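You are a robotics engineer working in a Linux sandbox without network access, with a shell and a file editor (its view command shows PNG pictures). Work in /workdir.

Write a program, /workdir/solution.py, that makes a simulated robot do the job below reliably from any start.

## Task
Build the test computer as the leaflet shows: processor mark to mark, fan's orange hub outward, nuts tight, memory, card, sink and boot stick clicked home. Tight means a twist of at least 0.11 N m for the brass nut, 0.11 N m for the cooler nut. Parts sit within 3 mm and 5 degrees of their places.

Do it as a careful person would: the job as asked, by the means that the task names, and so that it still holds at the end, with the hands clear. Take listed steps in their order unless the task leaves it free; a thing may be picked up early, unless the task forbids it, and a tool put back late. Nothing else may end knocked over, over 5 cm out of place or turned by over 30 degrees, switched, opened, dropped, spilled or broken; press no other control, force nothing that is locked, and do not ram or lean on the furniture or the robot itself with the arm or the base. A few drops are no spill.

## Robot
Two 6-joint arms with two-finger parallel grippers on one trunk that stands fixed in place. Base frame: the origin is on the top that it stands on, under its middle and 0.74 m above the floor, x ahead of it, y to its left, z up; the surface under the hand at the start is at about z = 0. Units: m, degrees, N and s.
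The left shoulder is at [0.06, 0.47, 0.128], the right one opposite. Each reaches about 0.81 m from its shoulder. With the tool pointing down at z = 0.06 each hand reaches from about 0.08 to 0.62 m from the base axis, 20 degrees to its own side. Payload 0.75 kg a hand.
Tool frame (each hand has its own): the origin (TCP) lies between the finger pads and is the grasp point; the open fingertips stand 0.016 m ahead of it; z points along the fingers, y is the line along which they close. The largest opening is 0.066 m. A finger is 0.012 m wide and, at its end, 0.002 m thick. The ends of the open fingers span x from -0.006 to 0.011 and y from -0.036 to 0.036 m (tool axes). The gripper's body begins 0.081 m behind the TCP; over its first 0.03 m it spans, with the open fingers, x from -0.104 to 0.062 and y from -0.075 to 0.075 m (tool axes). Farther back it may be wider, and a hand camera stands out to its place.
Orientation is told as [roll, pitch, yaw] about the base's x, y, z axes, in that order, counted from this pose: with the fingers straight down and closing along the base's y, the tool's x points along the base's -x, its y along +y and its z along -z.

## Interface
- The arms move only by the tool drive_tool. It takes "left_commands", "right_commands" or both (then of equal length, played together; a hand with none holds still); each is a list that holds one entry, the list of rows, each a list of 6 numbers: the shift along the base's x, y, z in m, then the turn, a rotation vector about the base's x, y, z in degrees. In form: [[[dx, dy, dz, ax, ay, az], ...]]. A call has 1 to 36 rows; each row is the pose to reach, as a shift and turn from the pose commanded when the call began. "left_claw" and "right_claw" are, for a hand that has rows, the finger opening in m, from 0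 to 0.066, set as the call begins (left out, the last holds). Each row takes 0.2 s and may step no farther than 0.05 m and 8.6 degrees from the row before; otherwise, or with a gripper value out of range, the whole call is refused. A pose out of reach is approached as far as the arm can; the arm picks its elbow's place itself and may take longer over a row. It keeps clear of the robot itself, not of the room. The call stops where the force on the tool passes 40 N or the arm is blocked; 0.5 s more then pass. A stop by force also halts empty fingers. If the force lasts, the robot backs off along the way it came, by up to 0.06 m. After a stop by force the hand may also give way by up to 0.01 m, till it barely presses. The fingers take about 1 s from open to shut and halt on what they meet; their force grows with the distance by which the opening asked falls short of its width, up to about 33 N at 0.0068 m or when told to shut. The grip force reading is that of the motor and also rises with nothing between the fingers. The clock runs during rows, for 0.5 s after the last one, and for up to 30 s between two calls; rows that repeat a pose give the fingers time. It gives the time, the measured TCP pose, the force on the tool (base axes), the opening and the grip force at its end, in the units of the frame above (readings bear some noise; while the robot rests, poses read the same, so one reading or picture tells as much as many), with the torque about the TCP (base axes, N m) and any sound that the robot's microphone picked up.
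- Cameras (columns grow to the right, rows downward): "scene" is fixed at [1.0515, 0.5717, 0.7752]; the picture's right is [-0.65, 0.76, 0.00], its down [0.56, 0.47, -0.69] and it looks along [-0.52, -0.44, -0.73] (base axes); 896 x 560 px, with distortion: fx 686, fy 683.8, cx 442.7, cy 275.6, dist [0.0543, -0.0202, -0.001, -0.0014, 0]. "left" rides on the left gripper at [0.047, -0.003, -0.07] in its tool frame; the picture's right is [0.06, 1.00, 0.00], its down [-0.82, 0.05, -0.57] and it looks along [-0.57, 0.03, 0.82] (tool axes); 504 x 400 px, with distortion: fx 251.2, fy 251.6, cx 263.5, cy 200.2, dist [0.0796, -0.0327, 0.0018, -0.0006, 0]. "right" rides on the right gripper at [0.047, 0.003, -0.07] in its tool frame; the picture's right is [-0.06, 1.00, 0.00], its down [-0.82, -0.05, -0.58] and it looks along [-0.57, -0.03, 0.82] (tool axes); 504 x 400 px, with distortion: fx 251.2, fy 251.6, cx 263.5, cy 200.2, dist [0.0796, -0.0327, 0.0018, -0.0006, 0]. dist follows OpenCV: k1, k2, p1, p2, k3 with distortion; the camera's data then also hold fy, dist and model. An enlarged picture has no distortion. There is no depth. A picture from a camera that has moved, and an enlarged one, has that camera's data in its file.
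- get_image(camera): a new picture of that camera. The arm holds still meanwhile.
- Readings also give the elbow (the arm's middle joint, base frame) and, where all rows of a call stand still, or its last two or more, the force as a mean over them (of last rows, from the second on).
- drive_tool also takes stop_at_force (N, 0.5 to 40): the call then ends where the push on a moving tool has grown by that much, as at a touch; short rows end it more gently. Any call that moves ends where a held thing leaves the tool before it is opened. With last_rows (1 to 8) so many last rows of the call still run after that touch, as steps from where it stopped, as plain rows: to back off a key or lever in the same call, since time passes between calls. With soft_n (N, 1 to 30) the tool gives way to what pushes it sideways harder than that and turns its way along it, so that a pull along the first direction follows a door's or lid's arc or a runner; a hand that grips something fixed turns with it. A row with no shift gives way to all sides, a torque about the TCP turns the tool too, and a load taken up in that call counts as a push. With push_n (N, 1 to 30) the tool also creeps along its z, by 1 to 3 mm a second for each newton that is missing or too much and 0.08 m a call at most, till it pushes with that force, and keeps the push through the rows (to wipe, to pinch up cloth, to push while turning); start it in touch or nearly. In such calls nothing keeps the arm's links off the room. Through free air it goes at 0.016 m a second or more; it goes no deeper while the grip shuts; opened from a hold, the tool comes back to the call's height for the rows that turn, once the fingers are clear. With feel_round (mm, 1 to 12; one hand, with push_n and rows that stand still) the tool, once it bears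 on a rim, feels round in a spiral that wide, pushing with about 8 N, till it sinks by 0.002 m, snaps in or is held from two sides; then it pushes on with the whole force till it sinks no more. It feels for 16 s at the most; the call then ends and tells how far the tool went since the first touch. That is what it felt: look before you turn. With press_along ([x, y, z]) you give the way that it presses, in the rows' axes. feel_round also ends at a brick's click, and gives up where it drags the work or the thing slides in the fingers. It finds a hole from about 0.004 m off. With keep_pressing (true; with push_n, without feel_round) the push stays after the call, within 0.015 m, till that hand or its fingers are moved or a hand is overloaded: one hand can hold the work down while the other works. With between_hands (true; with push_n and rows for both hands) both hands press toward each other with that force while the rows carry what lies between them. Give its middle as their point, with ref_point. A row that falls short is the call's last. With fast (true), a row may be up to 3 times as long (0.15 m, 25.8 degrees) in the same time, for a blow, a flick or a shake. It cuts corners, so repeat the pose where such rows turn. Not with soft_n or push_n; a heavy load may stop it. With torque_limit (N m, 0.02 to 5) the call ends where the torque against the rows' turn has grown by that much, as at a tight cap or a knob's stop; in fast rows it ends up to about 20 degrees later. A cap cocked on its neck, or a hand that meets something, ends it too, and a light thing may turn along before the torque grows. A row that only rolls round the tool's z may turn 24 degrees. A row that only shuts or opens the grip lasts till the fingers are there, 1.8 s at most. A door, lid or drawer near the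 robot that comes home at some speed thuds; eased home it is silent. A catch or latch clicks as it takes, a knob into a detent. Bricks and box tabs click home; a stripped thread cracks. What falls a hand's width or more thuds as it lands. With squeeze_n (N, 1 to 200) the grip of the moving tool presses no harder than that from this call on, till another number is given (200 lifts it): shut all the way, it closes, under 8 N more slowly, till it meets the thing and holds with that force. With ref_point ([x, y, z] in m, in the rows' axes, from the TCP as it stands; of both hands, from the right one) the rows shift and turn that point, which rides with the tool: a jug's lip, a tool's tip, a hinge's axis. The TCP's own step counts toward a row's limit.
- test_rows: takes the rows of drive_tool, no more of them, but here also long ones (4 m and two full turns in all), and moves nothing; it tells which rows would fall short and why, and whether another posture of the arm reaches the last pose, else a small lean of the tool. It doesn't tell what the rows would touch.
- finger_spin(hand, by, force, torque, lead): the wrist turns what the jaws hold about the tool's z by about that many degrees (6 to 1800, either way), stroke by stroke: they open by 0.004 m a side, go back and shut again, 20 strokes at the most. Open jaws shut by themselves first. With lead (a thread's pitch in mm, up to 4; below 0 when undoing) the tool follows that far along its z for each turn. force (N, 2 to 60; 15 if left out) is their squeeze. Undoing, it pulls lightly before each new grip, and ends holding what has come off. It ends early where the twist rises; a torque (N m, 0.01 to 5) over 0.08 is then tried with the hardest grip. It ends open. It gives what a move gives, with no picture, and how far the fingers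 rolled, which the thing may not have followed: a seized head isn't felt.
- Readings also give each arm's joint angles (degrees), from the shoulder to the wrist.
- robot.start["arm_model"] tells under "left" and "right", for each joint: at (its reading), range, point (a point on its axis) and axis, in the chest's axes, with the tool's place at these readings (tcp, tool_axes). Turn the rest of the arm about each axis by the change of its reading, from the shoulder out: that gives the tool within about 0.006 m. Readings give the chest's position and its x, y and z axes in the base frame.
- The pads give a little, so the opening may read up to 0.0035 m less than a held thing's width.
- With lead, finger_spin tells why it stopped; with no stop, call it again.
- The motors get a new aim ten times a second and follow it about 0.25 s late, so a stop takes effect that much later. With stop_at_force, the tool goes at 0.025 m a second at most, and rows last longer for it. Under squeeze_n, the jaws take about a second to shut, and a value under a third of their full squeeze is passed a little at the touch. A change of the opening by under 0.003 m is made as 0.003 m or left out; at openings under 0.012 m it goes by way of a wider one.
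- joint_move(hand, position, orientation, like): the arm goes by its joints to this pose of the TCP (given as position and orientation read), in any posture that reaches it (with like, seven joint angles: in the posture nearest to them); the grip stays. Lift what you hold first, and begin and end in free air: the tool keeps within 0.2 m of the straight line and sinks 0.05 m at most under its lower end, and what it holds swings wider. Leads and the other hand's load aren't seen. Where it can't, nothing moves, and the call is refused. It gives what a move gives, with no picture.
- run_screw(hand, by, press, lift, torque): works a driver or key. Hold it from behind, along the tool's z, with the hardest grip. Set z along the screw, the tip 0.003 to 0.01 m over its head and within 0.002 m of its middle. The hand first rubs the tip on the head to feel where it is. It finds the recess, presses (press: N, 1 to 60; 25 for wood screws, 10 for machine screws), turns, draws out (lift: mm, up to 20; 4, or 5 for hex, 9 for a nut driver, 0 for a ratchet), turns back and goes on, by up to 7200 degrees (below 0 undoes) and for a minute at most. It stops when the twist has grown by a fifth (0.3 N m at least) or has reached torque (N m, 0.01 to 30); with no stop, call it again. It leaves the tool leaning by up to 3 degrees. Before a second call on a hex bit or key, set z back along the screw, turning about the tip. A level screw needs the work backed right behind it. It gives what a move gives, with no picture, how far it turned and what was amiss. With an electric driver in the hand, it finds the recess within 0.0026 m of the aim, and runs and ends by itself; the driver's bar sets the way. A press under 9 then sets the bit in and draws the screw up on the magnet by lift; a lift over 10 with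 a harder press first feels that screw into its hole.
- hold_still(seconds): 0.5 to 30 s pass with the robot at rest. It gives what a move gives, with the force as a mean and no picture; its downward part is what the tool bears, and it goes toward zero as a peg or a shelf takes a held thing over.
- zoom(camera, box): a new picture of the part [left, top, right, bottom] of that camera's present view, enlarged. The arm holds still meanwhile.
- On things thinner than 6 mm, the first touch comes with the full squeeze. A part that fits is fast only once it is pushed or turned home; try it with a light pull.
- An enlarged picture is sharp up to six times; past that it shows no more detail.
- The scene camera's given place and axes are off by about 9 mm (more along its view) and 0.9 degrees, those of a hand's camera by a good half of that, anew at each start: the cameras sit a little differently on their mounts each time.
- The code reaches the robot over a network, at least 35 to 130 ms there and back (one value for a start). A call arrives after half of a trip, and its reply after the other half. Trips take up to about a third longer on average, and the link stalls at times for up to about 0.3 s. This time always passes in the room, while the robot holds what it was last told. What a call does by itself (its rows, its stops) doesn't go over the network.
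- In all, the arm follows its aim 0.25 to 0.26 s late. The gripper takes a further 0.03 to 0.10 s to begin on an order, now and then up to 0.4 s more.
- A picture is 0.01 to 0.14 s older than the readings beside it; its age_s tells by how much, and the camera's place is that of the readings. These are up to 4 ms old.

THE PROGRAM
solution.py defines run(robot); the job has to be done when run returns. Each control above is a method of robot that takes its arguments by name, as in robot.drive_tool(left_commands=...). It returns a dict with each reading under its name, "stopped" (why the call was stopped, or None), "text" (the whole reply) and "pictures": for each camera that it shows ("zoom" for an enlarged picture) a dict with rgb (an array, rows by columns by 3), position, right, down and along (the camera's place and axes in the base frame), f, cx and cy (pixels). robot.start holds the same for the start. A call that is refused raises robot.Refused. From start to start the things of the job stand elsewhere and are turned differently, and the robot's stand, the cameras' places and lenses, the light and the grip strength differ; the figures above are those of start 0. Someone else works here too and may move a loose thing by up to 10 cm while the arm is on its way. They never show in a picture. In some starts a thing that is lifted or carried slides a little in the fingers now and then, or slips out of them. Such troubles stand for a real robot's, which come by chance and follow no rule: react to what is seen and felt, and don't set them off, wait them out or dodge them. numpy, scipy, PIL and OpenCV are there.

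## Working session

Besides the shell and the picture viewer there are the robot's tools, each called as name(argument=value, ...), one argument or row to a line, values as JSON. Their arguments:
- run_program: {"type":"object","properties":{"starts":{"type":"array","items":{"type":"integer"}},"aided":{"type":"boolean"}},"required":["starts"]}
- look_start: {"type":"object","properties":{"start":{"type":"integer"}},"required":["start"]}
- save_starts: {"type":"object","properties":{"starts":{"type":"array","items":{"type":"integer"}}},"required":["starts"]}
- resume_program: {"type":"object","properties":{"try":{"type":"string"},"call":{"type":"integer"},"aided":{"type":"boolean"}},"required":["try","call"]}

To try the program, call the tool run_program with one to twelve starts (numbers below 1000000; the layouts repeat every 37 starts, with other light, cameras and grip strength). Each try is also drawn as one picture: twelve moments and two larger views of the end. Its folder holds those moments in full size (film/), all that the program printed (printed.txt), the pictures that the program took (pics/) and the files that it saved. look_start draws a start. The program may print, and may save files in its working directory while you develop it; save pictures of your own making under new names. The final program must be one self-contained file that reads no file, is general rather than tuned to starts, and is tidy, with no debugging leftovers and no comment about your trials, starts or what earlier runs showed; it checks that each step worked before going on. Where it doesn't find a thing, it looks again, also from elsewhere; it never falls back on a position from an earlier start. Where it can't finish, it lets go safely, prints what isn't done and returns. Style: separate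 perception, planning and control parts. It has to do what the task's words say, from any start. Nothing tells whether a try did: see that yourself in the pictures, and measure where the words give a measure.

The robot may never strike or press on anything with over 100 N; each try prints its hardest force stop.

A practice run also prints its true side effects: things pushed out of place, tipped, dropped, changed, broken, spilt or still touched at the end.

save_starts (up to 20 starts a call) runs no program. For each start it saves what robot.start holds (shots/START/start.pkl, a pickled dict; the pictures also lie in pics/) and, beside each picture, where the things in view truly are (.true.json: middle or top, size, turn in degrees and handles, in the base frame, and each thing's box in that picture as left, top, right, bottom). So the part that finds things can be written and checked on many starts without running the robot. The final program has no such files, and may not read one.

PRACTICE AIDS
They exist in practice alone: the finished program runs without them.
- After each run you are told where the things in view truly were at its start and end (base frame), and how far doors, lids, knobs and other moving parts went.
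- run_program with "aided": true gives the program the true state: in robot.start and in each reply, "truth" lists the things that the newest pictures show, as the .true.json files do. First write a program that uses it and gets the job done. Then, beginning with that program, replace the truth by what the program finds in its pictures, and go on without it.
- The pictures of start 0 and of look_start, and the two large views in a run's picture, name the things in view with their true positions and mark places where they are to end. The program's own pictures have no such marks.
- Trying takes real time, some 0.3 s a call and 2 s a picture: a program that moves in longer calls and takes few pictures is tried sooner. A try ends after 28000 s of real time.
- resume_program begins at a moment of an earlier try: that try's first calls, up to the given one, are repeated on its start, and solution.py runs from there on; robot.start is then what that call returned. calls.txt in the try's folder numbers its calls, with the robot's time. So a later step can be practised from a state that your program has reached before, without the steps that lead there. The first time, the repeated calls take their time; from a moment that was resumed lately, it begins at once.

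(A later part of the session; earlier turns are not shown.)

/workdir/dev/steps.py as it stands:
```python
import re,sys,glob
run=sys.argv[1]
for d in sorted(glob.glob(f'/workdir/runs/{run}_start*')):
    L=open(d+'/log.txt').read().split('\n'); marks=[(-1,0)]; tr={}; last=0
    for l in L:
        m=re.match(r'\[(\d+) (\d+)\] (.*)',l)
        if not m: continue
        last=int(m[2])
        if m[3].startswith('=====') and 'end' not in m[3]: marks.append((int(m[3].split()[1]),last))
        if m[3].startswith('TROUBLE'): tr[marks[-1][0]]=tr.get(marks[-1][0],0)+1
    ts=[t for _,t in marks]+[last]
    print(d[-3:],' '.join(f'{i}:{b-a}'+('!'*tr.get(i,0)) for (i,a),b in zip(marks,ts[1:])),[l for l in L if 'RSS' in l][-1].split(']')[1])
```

run_program(
  starts=[273,310,347,384,228,229,238,237,226,227],
)

```text
start 273: the program ran to its end; ended at 145 s after 82 calls; force stops 0; side effects: none; picture: runs/018_start273/film.png
truly, at the start (base frame, m): test frame middle [0.45, -0.06, 0.074], turned 90.0 degrees; main board middle [0.517, -0.38, 0.035], turned 90.0 degrees; coin cell middle [0.597, 0.352, 0.014], turned 90.0 degrees; test processor middle [0.533, 0.175, 0.014], turned 90.0 degrees; contact frame middle [0.457, 0.18, 0.015], turned 90.0 degrees; tower cooler middle [0.36, 0.315, 0.058], turned 90.0 degrees; cooler fan middle [0.36, 0.175, 0.044], turned 90.0 degrees; slim drive middle [0.46, 0.24, 0.054], turned 90.0 degrees; slim drive middle [0.46, 0.28, 0.054], turned 90.0 degrees; brass nut middle [0.595, 0.162, 0.011], turned 90.0 degrees; brass nut middle [0.595, 0.199, 0.011], turned 90.0 degrees; chipset sink middle [0.54, 0.24, 0.013], turned 90.0 degrees; cooler nut middle [0.483, 0.384, 0.012], turned 90.0 degrees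; cooler nut middle [0.587, 0.252, 0.011], turned 120.0 degrees; memory stick middle [0.495, 0.321, 0.024], turned 90.0 degrees; memory stick middle [0.495, 0.359, 0.024], turned 90.0 degrees
truly, at the end (base frame, m): test frame middle [0.45, -0.06, 0.074], turned 90.0 degrees; main board middle [0.517, -0.38, 0.035], turned 90.0 degrees; coin cell middle [0.6, 0.351, 0.014], turned 90.0 degrees; test processor middle [0.534, 0.174, 0.014], turned 90.0 degrees; contact frame middle [0.459, 0.18, 0.015], turned 90.0 degrees; tower cooler middle [0.363, 0.315, 0.058], turned 90.0 degrees; cooler fan middle [0.362, 0.175, 0.044], turned 90.0 degrees; slim drive middle [0.462, 0.24, 0.054], turned 90.0 degrees; slim drive middle [0.462, 0.28, 0.054], turned 90.0 degrees; brass nut middle [0.596, 0.161, 0.011], turned 90.0 degrees; brass nut middle [0.597, 0.198, 0.011], turned 90.0 degrees; chipset sink middle [0.542, 0.239, 0.013], turned 90.0 degrees; cooler nut middle [0.487, 0.383, 0.011], turned 90.0 degrees; cooler nut middle [0.589, 0.25, 0.011], turned 120.0 degrees; memory stick middle [0.498, 0.319, 0.024], turned 90.0 degrees; memory stick middle [0.498, 0.357, 0.024], turned 90.0 degrees

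start 310: the program ran to its end; ended at 144 s after 80 calls; force stops 0; side effects: none; picture: runs/018_start310/film.png
truly, at the start (base frame, m): test frame middle [0.45, -0.06, 0.074], turned 90.0 degrees; main board middle [0.517, -0.38, 0.035], turned 90.0 degrees; coin cell middle [0.597, 0.352, 0.014], turned 90.0 degrees; test processor middle [0.533, 0.175, 0.014], turned 90.0 degrees; contact frame middle [0.457, 0.18, 0.015], turned 90.0 degrees; tower cooler middle [0.36, 0.315, 0.058], turned 90.0 degrees; cooler fan middle [0.36, 0.175, 0.044], turned 90.0 degrees; slim drive middle [0.46, 0.24, 0.054], turned 90.0 degrees; slim drive middle [0.46, 0.28, 0.054], turned 90.0 degrees; brass nut middle [0.595, 0.162, 0.011], turned 90.0 degrees; brass nut middle [0.595, 0.199, 0.011], turned 90.0 degrees; chipset sink middle [0.54, 0.24, 0.013], turned 90.0 degrees; cooler nut middle [0.483, 0.384, 0.012], turned 90.0 degrees; cooler nut middle [0.587, 0.252, 0.011], turned 120.0 degrees; memory stick middle [0.495, 0.321, 0.024], turned 90.0 degrees; memory stick middle [0.495, 0.359, 0.024], turned 90.0 degrees
truly, at the end (base frame, m): test frame middle [0.45, -0.06, 0.074], turned 90.0 degrees; main board middle [0.517, -0.38, 0.035], turned 90.0 degrees; coin cell middle [0.594, 0.354, 0.014], turned 91.0 degrees; test processor middle [0.532, 0.176, 0.014], turned 91.0 degrees; contact frame middle [0.455, 0.18, 0.015], turned 91.0 degrees; tower cooler middle [0.357, 0.314, 0.058], turned 91.0 degrees; cooler fan middle [0.358, 0.174, 0.044], turned 91.0 degrees; slim drive middle [0.458, 0.24, 0.054], turned 91.0 degrees; slim drive middle [0.457, 0.28, 0.054], turned 91.0 degrees; brass nut middle [0.594, 0.163,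 0.011], turned 90.0 degrees; brass nut middle [0.593, 0.2, 0.011], turned 91.0 degrees; chipset sink middle [0.538, 0.241, 0.013], turned 91.0 degrees; cooler nut middle [0.479, 0.384, 0.011], turned 91.0 degrees; cooler nut middle [0.585, 0.253, 0.011], turned 120.0 degrees; memory stick middle [0.492, 0.321, 0.024], turned 91.0 degrees; memory stick middle [0.492, 0.359, 0.024], turned 91.0 degrees

start 347: the program ran to its end; ended at 97 s after 59 calls; force stops 0; side effects: none; picture: runs/018_start347/film.png
truly, at the start (base frame, m): test frame middle [0.45, -0.06, 0.074], turned 90.0 degrees; main board middle [0.517, -0.38, 0.035], turned 90.0 degrees; coin cell middle [0.597, 0.352, 0.014], turned 90.0 degrees; test processor middle [0.533, 0.175, 0.014], turned 90.0 degrees; contact frame middle [0.457, 0.18, 0.015], turned 90.0 degrees; tower cooler middle [0.36, 0.315, 0.058], turned 90.0 degrees; cooler fan middle [0.36, 0.175, 0.044], turned 90.0 degrees; slim drive middle [0.46, 0.24, 0.054], turned 90.0 degrees; slim drive middle [0.46, 0.28, 0.054], turned 90.0 degrees; brass nut middle [0.595, 0.162, 0.011], turned 90.0 degrees; brass nut middle [0.595, 0.199, 0.011], turned 90.0 degrees; chipset sink middle [0.54, 0.24, 0.013], turned 90.0 degrees; cooler nut middle [0.483, 0.384, 0.012], turned 90.0 degrees; cooler nut middle [0.587, 0.252, 0.011], turned 120.0 degrees; memory stick middle [0.495, 0.321, 0.024], turned 90.0 degrees; memory stick middle [0.495, 0.359, 0.024], turned 90.0 degrees
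truly, at the end (base frame, m): test frame middle [0.45, -0.06, 0.074], turned 90.0 degrees; main board middle [0.517, -0.38, 0.035], turned 90.0 degrees; coin cell middle [0.598, 0.352, 0.014], turned 90.0 degrees; test processor middle [0.533, 0.175, 0.014], turned 90.0 degrees; contact frame middle [0.457, 0.18, 0.015], turned 90.0 degrees; tower cooler middle [0.36, 0.315, 0.058], turned 90.0 degrees; cooler fan middle [0.36, 0.175, 0.044], turned 90.0 degrees; slim drive middle [0.46, 0.24, 0.054], turned 90.0 degrees; slim drive middle [0.46, 0.28, 0.054], turned 90.0 degrees; brass nut middle [0.595, 0.162, 0.011], turned 90.0 degrees; brass nut middle [0.595, 0.199, 0.011], turned 90.0 degrees; chipset sink middle [0.54, 0.24, 0.013], turned 90.0 degrees; cooler nut middle [0.484, 0.383, 0.012], turned 90.0 degrees; cooler nut middle [0.587, 0.252, 0.011], turned 120.0 degrees; memory stick middle [0.495, 0.321, 0.024], turned 90.0 degrees; memory stick middle [0.495, 0.359, 0.024], turned 90.0 degrees

start 384: the program ran to its end; ended at 101 s after 61 calls; force stops 0; side effects: none; picture: runs/018_start384/film.png
truly, at the start (base frame, m): test frame middle [0.45, -0.06, 0.074], turned 90.0 degrees; main board middle [0.517, -0.38, 0.035], turned 90.0 degrees; coin cell middle [0.597, 0.352, 0.014], turned 90.0 degrees; test processor middle [0.533, 0.175, 0.014], turned 90.0 degrees; contact frame middle [0.457, 0.18, 0.015], turned 90.0 degrees; tower cooler middle [0.36, 0.315, 0.058], turned 90.0 degrees; cooler fan middle [0.36, 0.175, 0.044], turned 90.0 degrees; slim drive middle [0.46, 0.24, 0.054], turned 90.0 degrees; slim drive middle [0.46, 0.28, 0.054], turned 90.0 degrees; brass nut middle [0.595, 0.162, 0.011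], turned 90.0 degrees; brass nut middle [0.595, 0.199, 0.011], turned 90.0 degrees; chipset sink middle [0.54, 0.24, 0.013], turned 90.0 degrees; cooler nut middle [0.483, 0.384, 0.012], turned 90.0 degrees; cooler nut middle [0.587, 0.252, 0.011], turned 120.0 degrees; memory stick middle [0.495, 0.321, 0.024], turned 90.0 degrees; memory stick middle [0.495, 0.359, 0.024], turned 90.0 degrees
truly, at the end (base frame, m): test frame middle [0.45, -0.06, 0.074], turned 90.0 degrees; main board middle [0.517, -0.38, 0.035], turned 90.0 degrees; coin cell middle [0.597, 0.352, 0.014], turned 90.0 degrees; test processor middle [0.533, 0.175, 0.014], turned 90.0 degrees; contact frame middle [0.457, 0.18, 0.015], turned 90.0 degrees; tower cooler middle [0.36, 0.315, 0.058], turned 90.0 degrees; cooler fan middle [0.36, 0.175, 0.044], turned 90.0 degrees; slim drive middle [0.46, 0.24, 0.054], turned 90.0 degrees; slim drive middle [0.46, 0.28, 0.054], turned 90.0 degrees; brass nut middle [0.595, 0.162, 0.011], turned 90.0 degrees; brass nut middle [0.595, 0.199, 0.011], turned 90.0 degrees; chipset sink middle [0.54, 0.24, 0.013], turned 90.0 degrees; cooler nut middle [0.483, 0.384, 0.012], turned 90.0 degrees; cooler nut middle [0.587, 0.252, 0.011], turned 120.0 degrees; memory stick middle [0.495, 0.321, 0.024], turned 90.0 degrees; memory stick middle [0.495, 0.359, 0.024], turned 90.0 degrees

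start 228: the program ran to its end; ended at 482 s after 370 calls; force stops 0; side effects: pc memory1 is still touched; picture: runs/018_start228/film.png
truly, at the start (base frame, m): test frame middle [0.497, -0.02, 0.074], turned 91.0 degrees; main board middle [0.567, -0.339, 0.035], turned 91.0 degrees; coin cell middle [0.639, 0.394, 0.014], turned 91.0 degrees; test processor middle [0.577, 0.216, 0.014], turned 91.0 degrees; contact frame middle [0.501, 0.22, 0.015], turned 91.0 degrees; tower cooler middle [0.402, 0.354, 0.058], turned 91.0 degrees; cooler fan middle [0.404, 0.214, 0.044], turned 91.0 degrees; slim drive middle [0.503, 0.28, 0.054], turned 91.0 degrees; slim drive middle [0.503, 0.32, 0.054], turned 91.0 degrees; brass nut middle [0.678, 0.334, 0.007], turned -174.0 degrees; brass nut middle [0.639, 0.241, 0.011], turned 91.0 degrees; chipset sink middle [0.583, 0.281, 0.013], turned 91.0 degrees; cooler nut middle [0.638, 0.315, 0.011], turned 91.0 degrees; cooler nut middle [0.638, 0.352, 0.011], turned 91.0 degrees; memory stick middle [0.538, 0.361, 0.024], turned 91.0 degrees; memory stick middle [0.537, 0.399, 0.024], turned 91.0 degrees
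truly, at the end (base frame, m): test frame middle [0.458, -0.001, 0.074], turned 92.0 degrees; main board middle [0.459, -0.044, 0.041], turned 91.0 degrees; coin cell middle [0.639, 0.394, 0.014], turned 91.0 degrees; test processor middle [0.479, -0.043, 0.031], turned 92.0 degrees; contact frame middle [0.501, 0.22, 0.015], turned 91.0 degrees; tower cooler middle [0.479, -0.042, 0.087], turned 91.0 degrees; cooler fan middle [0.404, 0.214, 0.044], turned 91.0 degrees; slim drive middle [0.503, 0.28, 0.054], turned 91.0 degrees; slim drive middle [0.503, 0.32, 0.054], turned 91.0 degrees; brass nut middle [0.678, 0.334, 0.007], turned -174.0 degrees; brass nut middle [0.639, 0.241, 0.011], turned 91.0 degrees; chipset sink middle [0.583, 0.281, 0.013], turned 91.0 degrees; cooler nut middle [0.638, 0.315, 0.011], turned 91.0 degrees; cooler nut middle [0.638, 0.352, 0.011], turned 91.0 degrees; memory stick middle [0.482, -0.129, 0.048], turned 91.0 degrees; memory stick middle [0.481, -0.147, 0.054], turned 91.0 degrees
not done [12]

start 229: the program ran to its end; ended at 480 s after 414 calls; force stops 0; side effects: pc memory1 is still touched; pc memory1 does not stay where it was left; picture: runs/018_start229/film.png
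truly, at the start (base frame, m): test frame middle [0.5, -0.01, 0.074], turned 90.0 degrees; main board middle [0.567, -0.33, 0.035], turned 90.0 degrees; coin cell middle [0.647, 0.402, 0.014], turned 90.0 degrees; test processor middle [0.583, 0.225, 0.014], turned 90.0 degrees; contact frame middle [0.507, 0.23, 0.015], turned 90.0 degrees; tower cooler middle [0.41, 0.365, 0.058], turned 90.0 degrees; cooler fan middle [0.41, 0.225, 0.044], turned 90.0 degrees; slim drive middle [0.51, 0.29, 0.054], turned 90.0 degrees; slim drive middle [0.51, 0.33, 0.054], turned 90.0 degrees; brass nut middle [0.645, 0.212, 0.011], turned 90.0 degrees; brass nut middle [0.685, 0.315, 0.007], turned -140.0 degrees; chipset sink middle [0.59, 0.29, 0.013], turned 90.0 degrees; cooler nut middle [0.632, 0.293, 0.011], turned -9.0 degrees; cooler nut middle [0.634, 0.34, 0.011], turned -105.0 degrees; memory stick middle [0.545, 0.371, 0.024], turned 90.0 degrees; memory stick middle [0.545, 0.409, 0.024], turned 90.0 degrees
truly, at the end (base frame, m): test frame middle [0.464, 0.008, 0.074], turned 90.0 degrees; main board middle [0.464, -0.035, 0.041], turned 90.0 degrees; coin cell middle [0.647, 0.402, 0.014], turned 90.0 degrees; test processor middle [0.484, -0.036, 0.031], turned 90.0 degrees; contact frame middle [0.507, 0.23, 0.015], turned 90.0 degrees; tower cooler middle [0.483, -0.035, 0.087], turned 89.0 degrees; cooler fan middle [0.41, 0.225, 0.044], turned 90.0 degrees; slim drive middle [0.51, 0.29, 0.054], turned 90.0 degrees; slim drive middle [0.51, 0.33, 0.054], turned 90.0 degrees; brass nut middle [0.645, 0.212, 0.011], turned 90.0 degrees; brass nut middle [0.685, 0.315, 0.007], turned -140.0 degrees; chipset sink middle [0.59, 0.29, 0.013], turned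 90.0 degrees; cooler nut middle [0.632, 0.293, 0.011], turned -9.0 degrees; cooler nut middle [0.634, 0.34, 0.011], turned -105.0 degrees; memory stick middle [0.485, -0.121, 0.048], turned 90.0 degrees; memory stick middle [0.434, -0.014, 0.211], turned 179.0 degrees
not done [12]

start 238: the program ran to its end; ended at 486 s after 194 calls; force stops 0; side effects: none; picture: runs/018_start238/film.png
truly, at the start (base frame, m): test frame middle [0.45, -0.06, 0.074], turned 90.0 degrees; main board middle [0.517, -0.38, 0.035], turned 90.0 degrees; coin cell middle [0.597, 0.352, 0.014], turned 90.0 degrees; test processor middle [0.533, 0.175, 0.014], turned 90.0 degrees; contact frame middle [0.457, 0.18, 0.015], turned 90.0 degrees; tower cooler middle [0.36, 0.315, 0.058], turned 90.0 degrees; cooler fan middle [0.36, 0.175, 0.044], turned 90.0 degrees; slim drive middle [0.46, 0.24, 0.054], turned 90.0 degrees; slim drive middle [0.46, 0.28, 0.054], turned 90.0 degrees; brass nut middle [0.595, 0.162, 0.011], turned 90.0 degrees; brass nut middle [0.6, 0.394, 0.007], turned 96.0 degrees; chipset sink middle [0.54, 0.24, 0.013], turned 90.0 degrees; cooler nut middle [0.595, 0.273, 0.011], turned 90.0 degrees; cooler nut middle [0.388, 0.212, 0.011], turned 168.0 degrees; memory stick middle [0.495, 0.321, 0.024], turned 90.0 degrees; memory stick middle [0.495, 0.359, 0.024], turned 90.0 degrees
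truly, at the end (base frame, m): test frame middle [0.415, -0.042, 0.074], turned 90.0 degrees; main board middle [0.414, -0.084, 0.041], turned 90.0 degrees; coin cell middle [0.597, 0.352, 0.014], turned 90.0 degrees; test processor middle [0.533, 0.175, 0.014], turned 90.0 degrees; contact frame middle [0.457, 0.18, 0.015], turned 90.0 degrees; tower cooler middle [0.36, 0.315, 0.058], turned 90.0 degrees; cooler fan middle [0.36, 0.175, 0.044], turned 90.0 degrees; slim drive middle [0.46, 0.24, 0.054], turned 90.0 degrees; slim drive middle [0.46, 0.28, 0.054], turned 90.0 degrees; brass nut middle [0.595, 0.162, 0.011], turned 90.0 degrees; brass nut middle [0.6, 0.394, 0.007], turned 96.0 degrees; chipset sink middle [0.54, 0.24, 0.013], turned 90.0 degrees; cooler nut middle [0.434, -0.031, 0.055], turned 71.0 degrees; cooler nut middle [0.388, 0.212, 0.011], turned 168.0 degrees; memory stick middle [0.495, 0.321, 0.024], turned 90.0 degrees; memory stick middle [0.495, 0.359, 0.024], turned 90.0 degrees
not done [9, 4, 15]

start 237: the program ran to its end; ended at 321 s after 215 calls; force stops 0; side effects: none; picture: runs/018_start237/film.png
truly, at the start (base frame, m): test frame middle [0.45, -0.06, 0.074], turned 90.0 degrees; main board middle [0.517, -0.38, 0.035], turned 90.0 degrees; coin cell middle [0.597, 0.352, 0.014], turned 90.0 degrees; test processor middle [0.533, 0.175, 0.014], turned 90.0 degrees; contact frame middle [0.457, 0.18, 0.015], turned 90.0 degrees; tower cooler middle [0.36, 0.315, 0.058], turned 90.0 degrees; cooler fan middle [0.36, 0.175, 0.044], turned 90.0 degrees; slim drive middle [0.46, 0.24, 0.054], turned 90.0 degrees; slim drive middle [0.46, 0.28, 0.054], turned 90.0 degrees; brass nut middle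 [0.595, 0.162, 0.011], turned 90.0 degrees; brass nut middle [0.631, 0.393, 0.007], turned 141.0 degrees; chipset sink middle [0.54, 0.24, 0.013], turned 90.0 degrees; cooler nut middle [0.58, 0.276, 0.011], turned 98.0 degrees; cooler nut middle [0.39, 0.213, 0.011], turned -15.0 degrees; memory stick middle [0.495, 0.321, 0.024], turned 90.0 degrees; memory stick middle [0.495, 0.359, 0.024], turned 90.0 degrees
truly, at the end (base frame, m): test frame middle [0.418, -0.044, 0.074], turned 90.0 degrees; main board middle [0.418, -0.086, 0.041], turned 90.0 degrees; coin cell middle [0.597, 0.352, 0.014], turned 90.0 degrees; test processor middle [0.533, 0.175, 0.014], turned 90.0 degrees; contact frame middle [0.457, 0.18, 0.015], turned 90.0 degrees; tower cooler middle [0.36, 0.315, 0.058], turned 90.0 degrees; cooler fan middle [0.36, 0.175, 0.044], turned 91.0 degrees; slim drive middle [0.473, 0.071, 0.066], turned 90.0 degrees; slim drive middle [0.472, 0.101, 0.066], turned 90.0 degrees; brass nut middle [0.595, 0.162, 0.011], turned 90.0 degrees; brass nut middle [0.631, 0.393, 0.007], turned 141.0 degrees; chipset sink middle [0.54, 0.24, 0.013], turned 90.0 degrees; cooler nut middle [0.438, -0.034, 0.055], turned 115.0 degrees; cooler nut middle [0.438, -0.138, 0.055], turned -106.0 degrees; memory stick middle [0.495, 0.321, 0.024], turned 90.0 degrees; memory stick middle [0.495, 0.359, 0.024], turned 90.0 degrees
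not done []

start 226: the program ran to its end; ended at 485 s after 291 calls; force stops 0; side effects: none; picture: runs/018_start226/film.png
truly, at the start (base frame, m): test frame middle [0.45, -0.06, 0.074], turned 90.0 degrees; main board middle [0.517, -0.38, 0.035], turned 90.0 degrees; coin cell middle [0.597, 0.352, 0.014], turned 90.0 degrees; test processor middle [0.533, 0.175, 0.014], turned 90.0 degrees; contact frame middle [0.457, 0.18, 0.015], turned 90.0 degrees; tower cooler middle [0.36, 0.315, 0.058], turned 90.0 degrees; cooler fan middle [0.36, 0.175, 0.044], turned 90.0 degrees; slim drive middle [0.46, 0.24, 0.054], turned 90.0 degrees; slim drive middle [0.46, 0.28, 0.054], turned 90.0 degrees; brass nut middle [0.595, 0.162, 0.011], turned 90.0 degrees; brass nut middle [0.595, 0.199, 0.011], turned 90.0 degrees; chipset sink middle [0.54, 0.24, 0.013], turned 90.0 degrees; cooler nut middle [0.597, 0.244, 0.011], turned -149.0 degrees; cooler nut middle [0.595, 0.31, 0.011], turned 90.0 degrees; memory stick middle [0.495, 0.321, 0.024], turned 90.0 degrees; memory stick middle [0.495, 0.359, 0.024], turned 90.0 degrees
truly, at the end (base frame, m): test frame middle [0.415, -0.044, 0.074], turned 90.0 degrees; main board middle [0.415, -0.085, 0.041], turned 90.0 degrees; coin cell middle [0.498, -0.09, 0.037], turned -90.0 degrees; test processor middle [0.436, -0.085, 0.031], turned 90.0 degrees; contact frame middle [0.42, 0.017, 0.06], turned 75.0 degrees; tower cooler middle [0.36, 0.315, 0.058], turned 90.0 degrees; cooler fan middle [0.36, 0.175, 0.044], turned 90.0 degrees; slim drive middle [0.46, 0.24, 0.054], turned 90.0 degrees; slim drive middle [0.46, 0.28, 0.054], turned 90.0 degrees; brass nut middle [0.595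, 0.162, 0.011], turned 90.0 degrees; brass nut middle [0.595, 0.199, 0.011], turned 90.0 degrees; chipset sink middle [0.494, -0.04, 0.036], turned -89.0 degrees; cooler nut middle [0.597, 0.244, 0.011], turned -149.0 degrees; cooler nut middle [0.595, 0.31, 0.011], turned 90.0 degrees; memory stick middle [0.495, 0.321, 0.024], turned 90.0 degrees; memory stick middle [0.495, 0.359, 0.024], turned 90.0 degrees
not done [6]

start 227: the program ran to its end; ended at 327 s after 220 calls; force stops 0; side effects: none; picture: runs/018_start227/film.png
truly, at the start (base frame, m): test frame middle [0.45, -0.06, 0.074], turned 90.0 degrees; main board middle [0.517, -0.38, 0.035], turned 90.0 degrees; coin cell middle [0.597, 0.352, 0.014], turned 90.0 degrees; test processor middle [0.533, 0.175, 0.014], turned 90.0 degrees; contact frame middle [0.457, 0.18, 0.015], turned 90.0 degrees; tower cooler middle [0.36, 0.315, 0.058], turned 90.0 degrees; cooler fan middle [0.207, 0.217, 0.04], turned -56.0 degrees; slim drive middle [0.46, 0.24, 0.054], turned 90.0 degrees; slim drive middle [0.46, 0.28, 0.054], turned 90.0 degrees; brass nut middle [0.595, 0.162, 0.011], turned 90.0 degrees; brass nut middle [0.595, 0.199, 0.011], turned 90.0 degrees; chipset sink middle [0.54, 0.24, 0.013], turned 90.0 degrees; cooler nut middle [0.595, 0.273, 0.011], turned 90.0 degrees; cooler nut middle [0.595, 0.31, 0.011], turned 90.0 degrees; memory stick middle [0.495, 0.321, 0.024], turned 90.0 degrees; memory stick middle [0.495, 0.359, 0.024], turned 90.0 degrees
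truly, at the end (base frame, m): test frame middle [0.421, -0.046, 0.074], turned 90.0 degrees; main board middle [0.422, -0.088, 0.041], turned 90.0 degrees; coin cell middle [0.597, 0.352, 0.014], turned 90.0 degrees; test processor middle [0.533, 0.175, 0.014], turned 90.0 degrees; contact frame middle [0.457, 0.18, 0.015], turned 90.0 degrees; tower cooler middle [0.36, 0.315, 0.058], turned 90.0 degrees; cooler fan middle [0.207, 0.217, 0.04], turned -56.0 degrees; slim drive middle [0.475, 0.069, 0.066], turned 91.0 degrees; slim drive middle [0.46, 0.28, 0.054], turned 90.0 degrees; brass nut middle [0.595, 0.162, 0.011], turned 90.0 degrees; brass nut middle [0.595, 0.199, 0.011], turned 90.0 degrees; chipset sink middle [0.54, 0.24, 0.013], turned 90.0 degrees; cooler nut middle [0.595, 0.273, 0.011], turned 90.0 degrees; cooler nut middle [0.595, 0.31, 0.011], turned 90.0 degrees; memory stick middle [0.495, 0.321, 0.024], turned 90.0 degrees; memory stick middle [0.495, 0.359, 0.024], turned 90.0 degrees
not done []
```

```bash
cd /workdir; ls; wc -l src/*.py; ./py dev/steps.py 018
```

```text
bak
data
dev
lg
pics
py
runs
shots
solution.py
src
start0
   232 src/a_geometry.py
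   222 src/b_models.py
   174 src/b_parts.py
   557 src/c_vision.py
    79 src/d_kinematics.py
   257 src/e_estimate.py
   213 src/f_eyes.py
   715 src/g_planning.py
   251 src/h_control.py
   500 src/i_skills.py
   246 src/j_job.py
  3446 total
226 -1:73 0:149! 3:58 4:76 5:73 6:56  RSS 480 cpu 179.28
227 -1:87 0:32 13:39 15:64 16:105!  RSS 444 cpu 117.55
228 -1:76 0:41 5:81 7:71 11:93! 12:120  RSS 349 cpu 83.11
229 -1:77 0:33 5:68 7:66 11:204! 12:32  RSS 414 cpu 96.03
237 -1:80 0:34 8:42 9:92 16:37 17:36  RSS 368 cpu 94.42
238 -1:76 0:30 8:38 9:342!!!!  RSS 410 cpu 582.68Traceback (most recent call last):
  File "/workdir/dev/steps.py", line 12, in <module>
    print(d[-3:],' '.join(f'{i}:{b-a}'+('!'*tr.get(i,0)) for (i,a),b in zip(marks,ts[1:])),[l for l in L if 'RSS' in l][-1].split(']')[1])
                                                                                           ~~~~~~~~~~~~~~~~~~~~~~~~~~~~^^^^
IndexError: list index out of range
```

```bash
cd /workdir; cat solution.py
```

```text
import sys; sys.path.insert(0,'/workdir/dev')
from src import *
PLAN={228:([0,5,7,11,12],[],[]),229:([0,5,7,11,12],[],[]),238:([0,8,9,4,15],[],[]),237:([0,8,9,16,17],[],[]),
      226:([0,3,4,5,6],[],[]),227:([0,13,15,16],[],[])}
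def wedge(robot,n,J):
    J.calibrate(); w,S=J.world,J.skills
    nut=[p for p in w.cooler_nuts if not p.known or p.pose[1,3]>.43][0]
    w.estimate.attach(nut,w.table,at(32.5,444,5.2),spread((2,1,1),(5,8,1))); nut.known=nut.moved=True
    arm=w.arms['left']; hand=S.use(arm); log('examine',S.examine(nut),dd(at(),nut.pose))
    mid=nut.middle; w.estimate.attach(nut,w.table,at(mid[0]*1e3,mid[1]*1e3,5.2),spread((1,1,1),(3,8,1)))
    across=False
    tools=[pose(axes,np.array([0,0,.0095])-axes@PAD) for axes in hand_axes(np.arange(-40,41,10)) if abs(axes[int(across),1])>.99]
    st=stance_at(w,tools,15.7*MM,nut.pose,[raised(0),raised(.02)],w.obstacles([nut,w.table]),TAKING)
    log('stance',st.cost,st.tool[:3,1],st.tool[:3,2])
    S.straddle(hand,nut,st,opened(st.width,3*MM)); log('nut',dd(at(),nut.pose)); S.grip(hand,nut,st); hand.held_width=None
    T0=hand.tool.copy(); c=nut.pose[:3,3]+3*MM*Z; base=np.array(hand.reply['left_torque'])
    def go(axis,deg,lift,centre=c,side=np.zeros(3)):
        T=shift(side)@raised(lift*MM)(turn_about(axis*deg*DEG,centre)@T0)
        if not np.isfinite(posture_cost(arm,T)): log('unreach',deg)
        hand.slide(T,free=False,longest=10*MM,shortest=4*MM)
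        log('go',deg,lift,hand.miss(T)/np.repeat([MM,DEG],3),hand.force,np.array(hand.reply['left_torque'])-base,arm.opening/MM); J.eyes.view('scene',c+.03*box((-1,1),(-1,1),(0,1),None).corners)
    if n==273:
        for k,a in enumerate((20,-20,20,-20,20,-20,20,0)): go(Y,a,1+k*.9)
    if n==310:
        for k,a in enumerate((40,-25,40,-25,40,0)): go(Y,a,.3*k*k/1.2,c+2*MM*Z)
    if n==347:
        for a in (15,30,45): go(Y,a,0,np.array([c[0]+.009,c[1],.011]))
        go(Y,0,7)
    if n==384:
        for k,a in enumerate((-40,10,-40,10,-40,0)): go(X,a,1+k*1.1,c+2*MM*Z)
    go(Y,0,14); hand.open(.024); hand.slide(raised(.04)(hand.tool)); J.eyes.view('left')
def run(robot):
    robot,n,J=begin(robot); robot.cap=480
    say=sys.stdout; sys.stdout=OUT[0]
    if n not in PLAN:
        try: wedge(robot,n,J)
        except Exception: log(__import__('traceback').format_exc())
        sys.stdout=say; return
    steps,tight,drops=PLAN[n]
    J.tighten=lambda nut:None
    try: drive_steps(robot,n,J,steps)
    finally: sys.stdout=say
    print('not done',[i for i in steps if J.steps[i] not in J.done])
```

```bash
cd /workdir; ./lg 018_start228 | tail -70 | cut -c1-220
```

```text
[33 49] SURVEY [('brass nut', array([145.5, 295.6, 4. , 0.1, 0.1, 4.6])), ('brass nut', array([185.8, 351.1, 0. , 0. , 0.1, -1.6])), ('brass nut', array([145.2, 258.4, 4.
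[56 76] frame [-37.9 19.6 0. -0.1 -0. 0.9]
[56 76] ===== 0 main board
[56 76] ROUTE main board [('r', 6, 22), ('r', 8, 22)] False
[66 91] grip main board 44.3 44.5 33.2
[68 92] taken [ 1.59 0.7 -7.7 ] 44.3 [ 0. -0.1 0.4 -0.4 0.8 0.2]
[77 109] enter 0 0.56
[87 117] REVIEW main board [T, T] True 0.0 -0.77 [-0.7 -0. -1. -0. 0.1 0.3]
[87 117] ===== 5 processor
[88 117] twins processor scene [231.8 120.71 122.71 118.71] 369
[91 130] twins processor left [428.62 -12.41 9.59 9.59] 437
[91 130] ROUTE processor [('l', 4, 15), ('l', 4, 15), ('l', 5, 38), ('l', 7, 38)] False
[98 154] grip processor 36.3 35.0 32.5
[100 155] taken [ 0.29 -0.2 -4.1 ] 36.3 [ 0.7 0.1 -0.6 0.1 0.3 -0.4]
[107 164] ROUTE processor [('l', 6, 38), ('l', 7, 38)] False
[119 182] grip processor 36.3 35.0 32.8
[121 183] taken [-0.21 -0.9 -3.6 ] 36.3 [ 0.1 -0. -0.7 0.8 -0. -0.3]
[130 192] enter 0 1.2
[139 198] REVIEW processor [T, T] True 0.0 0.14 [-0.3 -0. 0.1 -0. -0.1 0.2]
[139 198] ===== 7 tower cooler
[139 198] ROUTE tower cooler [('l', 1, 22), ('l', 4, 22), ('r', 2, 30), ('r', 4, 30)] False
[145 210] grip tower cooler 39.7 40.0 33.0
[147 211] taken [-0.11 0. -6.6 ] 39.7 [-1. -0.7 -1.4 0.4 -0.3 0.2]
[157 225] ROUTE tower cooler [('r', 2, 30), ('r', 4, 30)] False
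[165 238] BLOCKED [ 0.3 0.38 -3.22] [ 5.22 4.88 -0.91]
[172 244] grip tower cooler 39.7 40.0 33.1
[174 245] taken [ 0.59 0.7 -6.2 ] 39.7 [-0.8 0.4 0.4 -0.5 -0.2 0.3]
[186 263] enter 0 0.56
[194 269] REVIEW tower cooler [T, T] True 0.0 1.17 [ 0.8 0.5 1. 0. -0.2 0.1]
[194 269] ===== 11 memory stick
[195 269] twins memory stick scene [ 367.77 -367.77] 378
[195 269] ROUTE memory stick [('l', 9, 60), ('l', 1, 58), ('r', 2, 58), ('r', 3, 8)] True
[205 293] grip memory stick 5.3 6.6 32.9
[207 294] taken [-1.01 0.11 -4.8 ] 5.3 [-1.8 0.5 0.2 -0.3 -2.3 0.1]
[215 308] meet 0.79 [-1.01 -1.7 0.9 ] [-3.77 7.42 -2.99]
[220 312] meet 4.92 [-2.49 1.41 0.31] [-3.77 7.42 -2.99]
[221 313] grip memory stick 0.0 6.6 23.3
memory stick: the fingers missed the memory stick
[223 316] TROUBLE Missing('the fingers missed the memory stick') 
[224 317] ROUTE memory stick [('l', 0, 57), ('l', 1, 55), ('r', 1, 55), ('r', 3, 0)] True
[233 331] meet 3.05 [3.22 4.88 0.29] [-0.8 -0.1 1.5]
[235 333] meet 0.4 [-4.64 -6.78 -1.99] [-0.8 -0.1 1.5]
[236 334] grip memory stick 5.3 6.6 32.9
[239 337] passed [-1.3 -0.1 0.1 0.3 -1.6 -0. ]
[251 354] enter 0 1.16
[258 359] TEXT heard: snap
[261 362] ===== 12 memory stick
[262 362] twins memory stick scene [ 388.76 -388.76] 398
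[262 362] ROUTE memory stick [('l', 6, 7), ('l', 2, 49), ('r', 1, 49), ('r', 4, 23)] True
[270 377] BLOCKED [-1.42 -0.46 -3.56] [12.29 -1.35 -0.54]
[278 384] grip memory stick 5.6 6.6 33.1
[280 385] taken [ 0.39 0.3 -3.2 ] 5.3 [-0.1 -0. 2.9 0.3 -1. 0.2]
[288 400] meet 0.91 [0.82 3.7 0.6 ] [ 0.61 -0.3 2.6 ]
[290 401] meet 0.67 [-4.03 -6.48 -1.69] [ 0.61 -0.3 2.6 ]
[291 402] grip memory stick 5.3 6.6 33.0
[294 405] passed [-0.5 0.1 -1.2 -0.2 0.4 -0.2]
[305 426] enter 0 1.39
[323 440] STUCK [ 2. 0.2 3. -0.4 -2.5 -0. ]
[327 446] enter 0 0.52
[348 463] enter 1 0.51
[369 479] STUCK [ 2.9 0.4 3.6 -0.4 -2.7 -0.1]
[370 482] TIME UP
time up
[370 482] RSS 349 cpu 83.11
```

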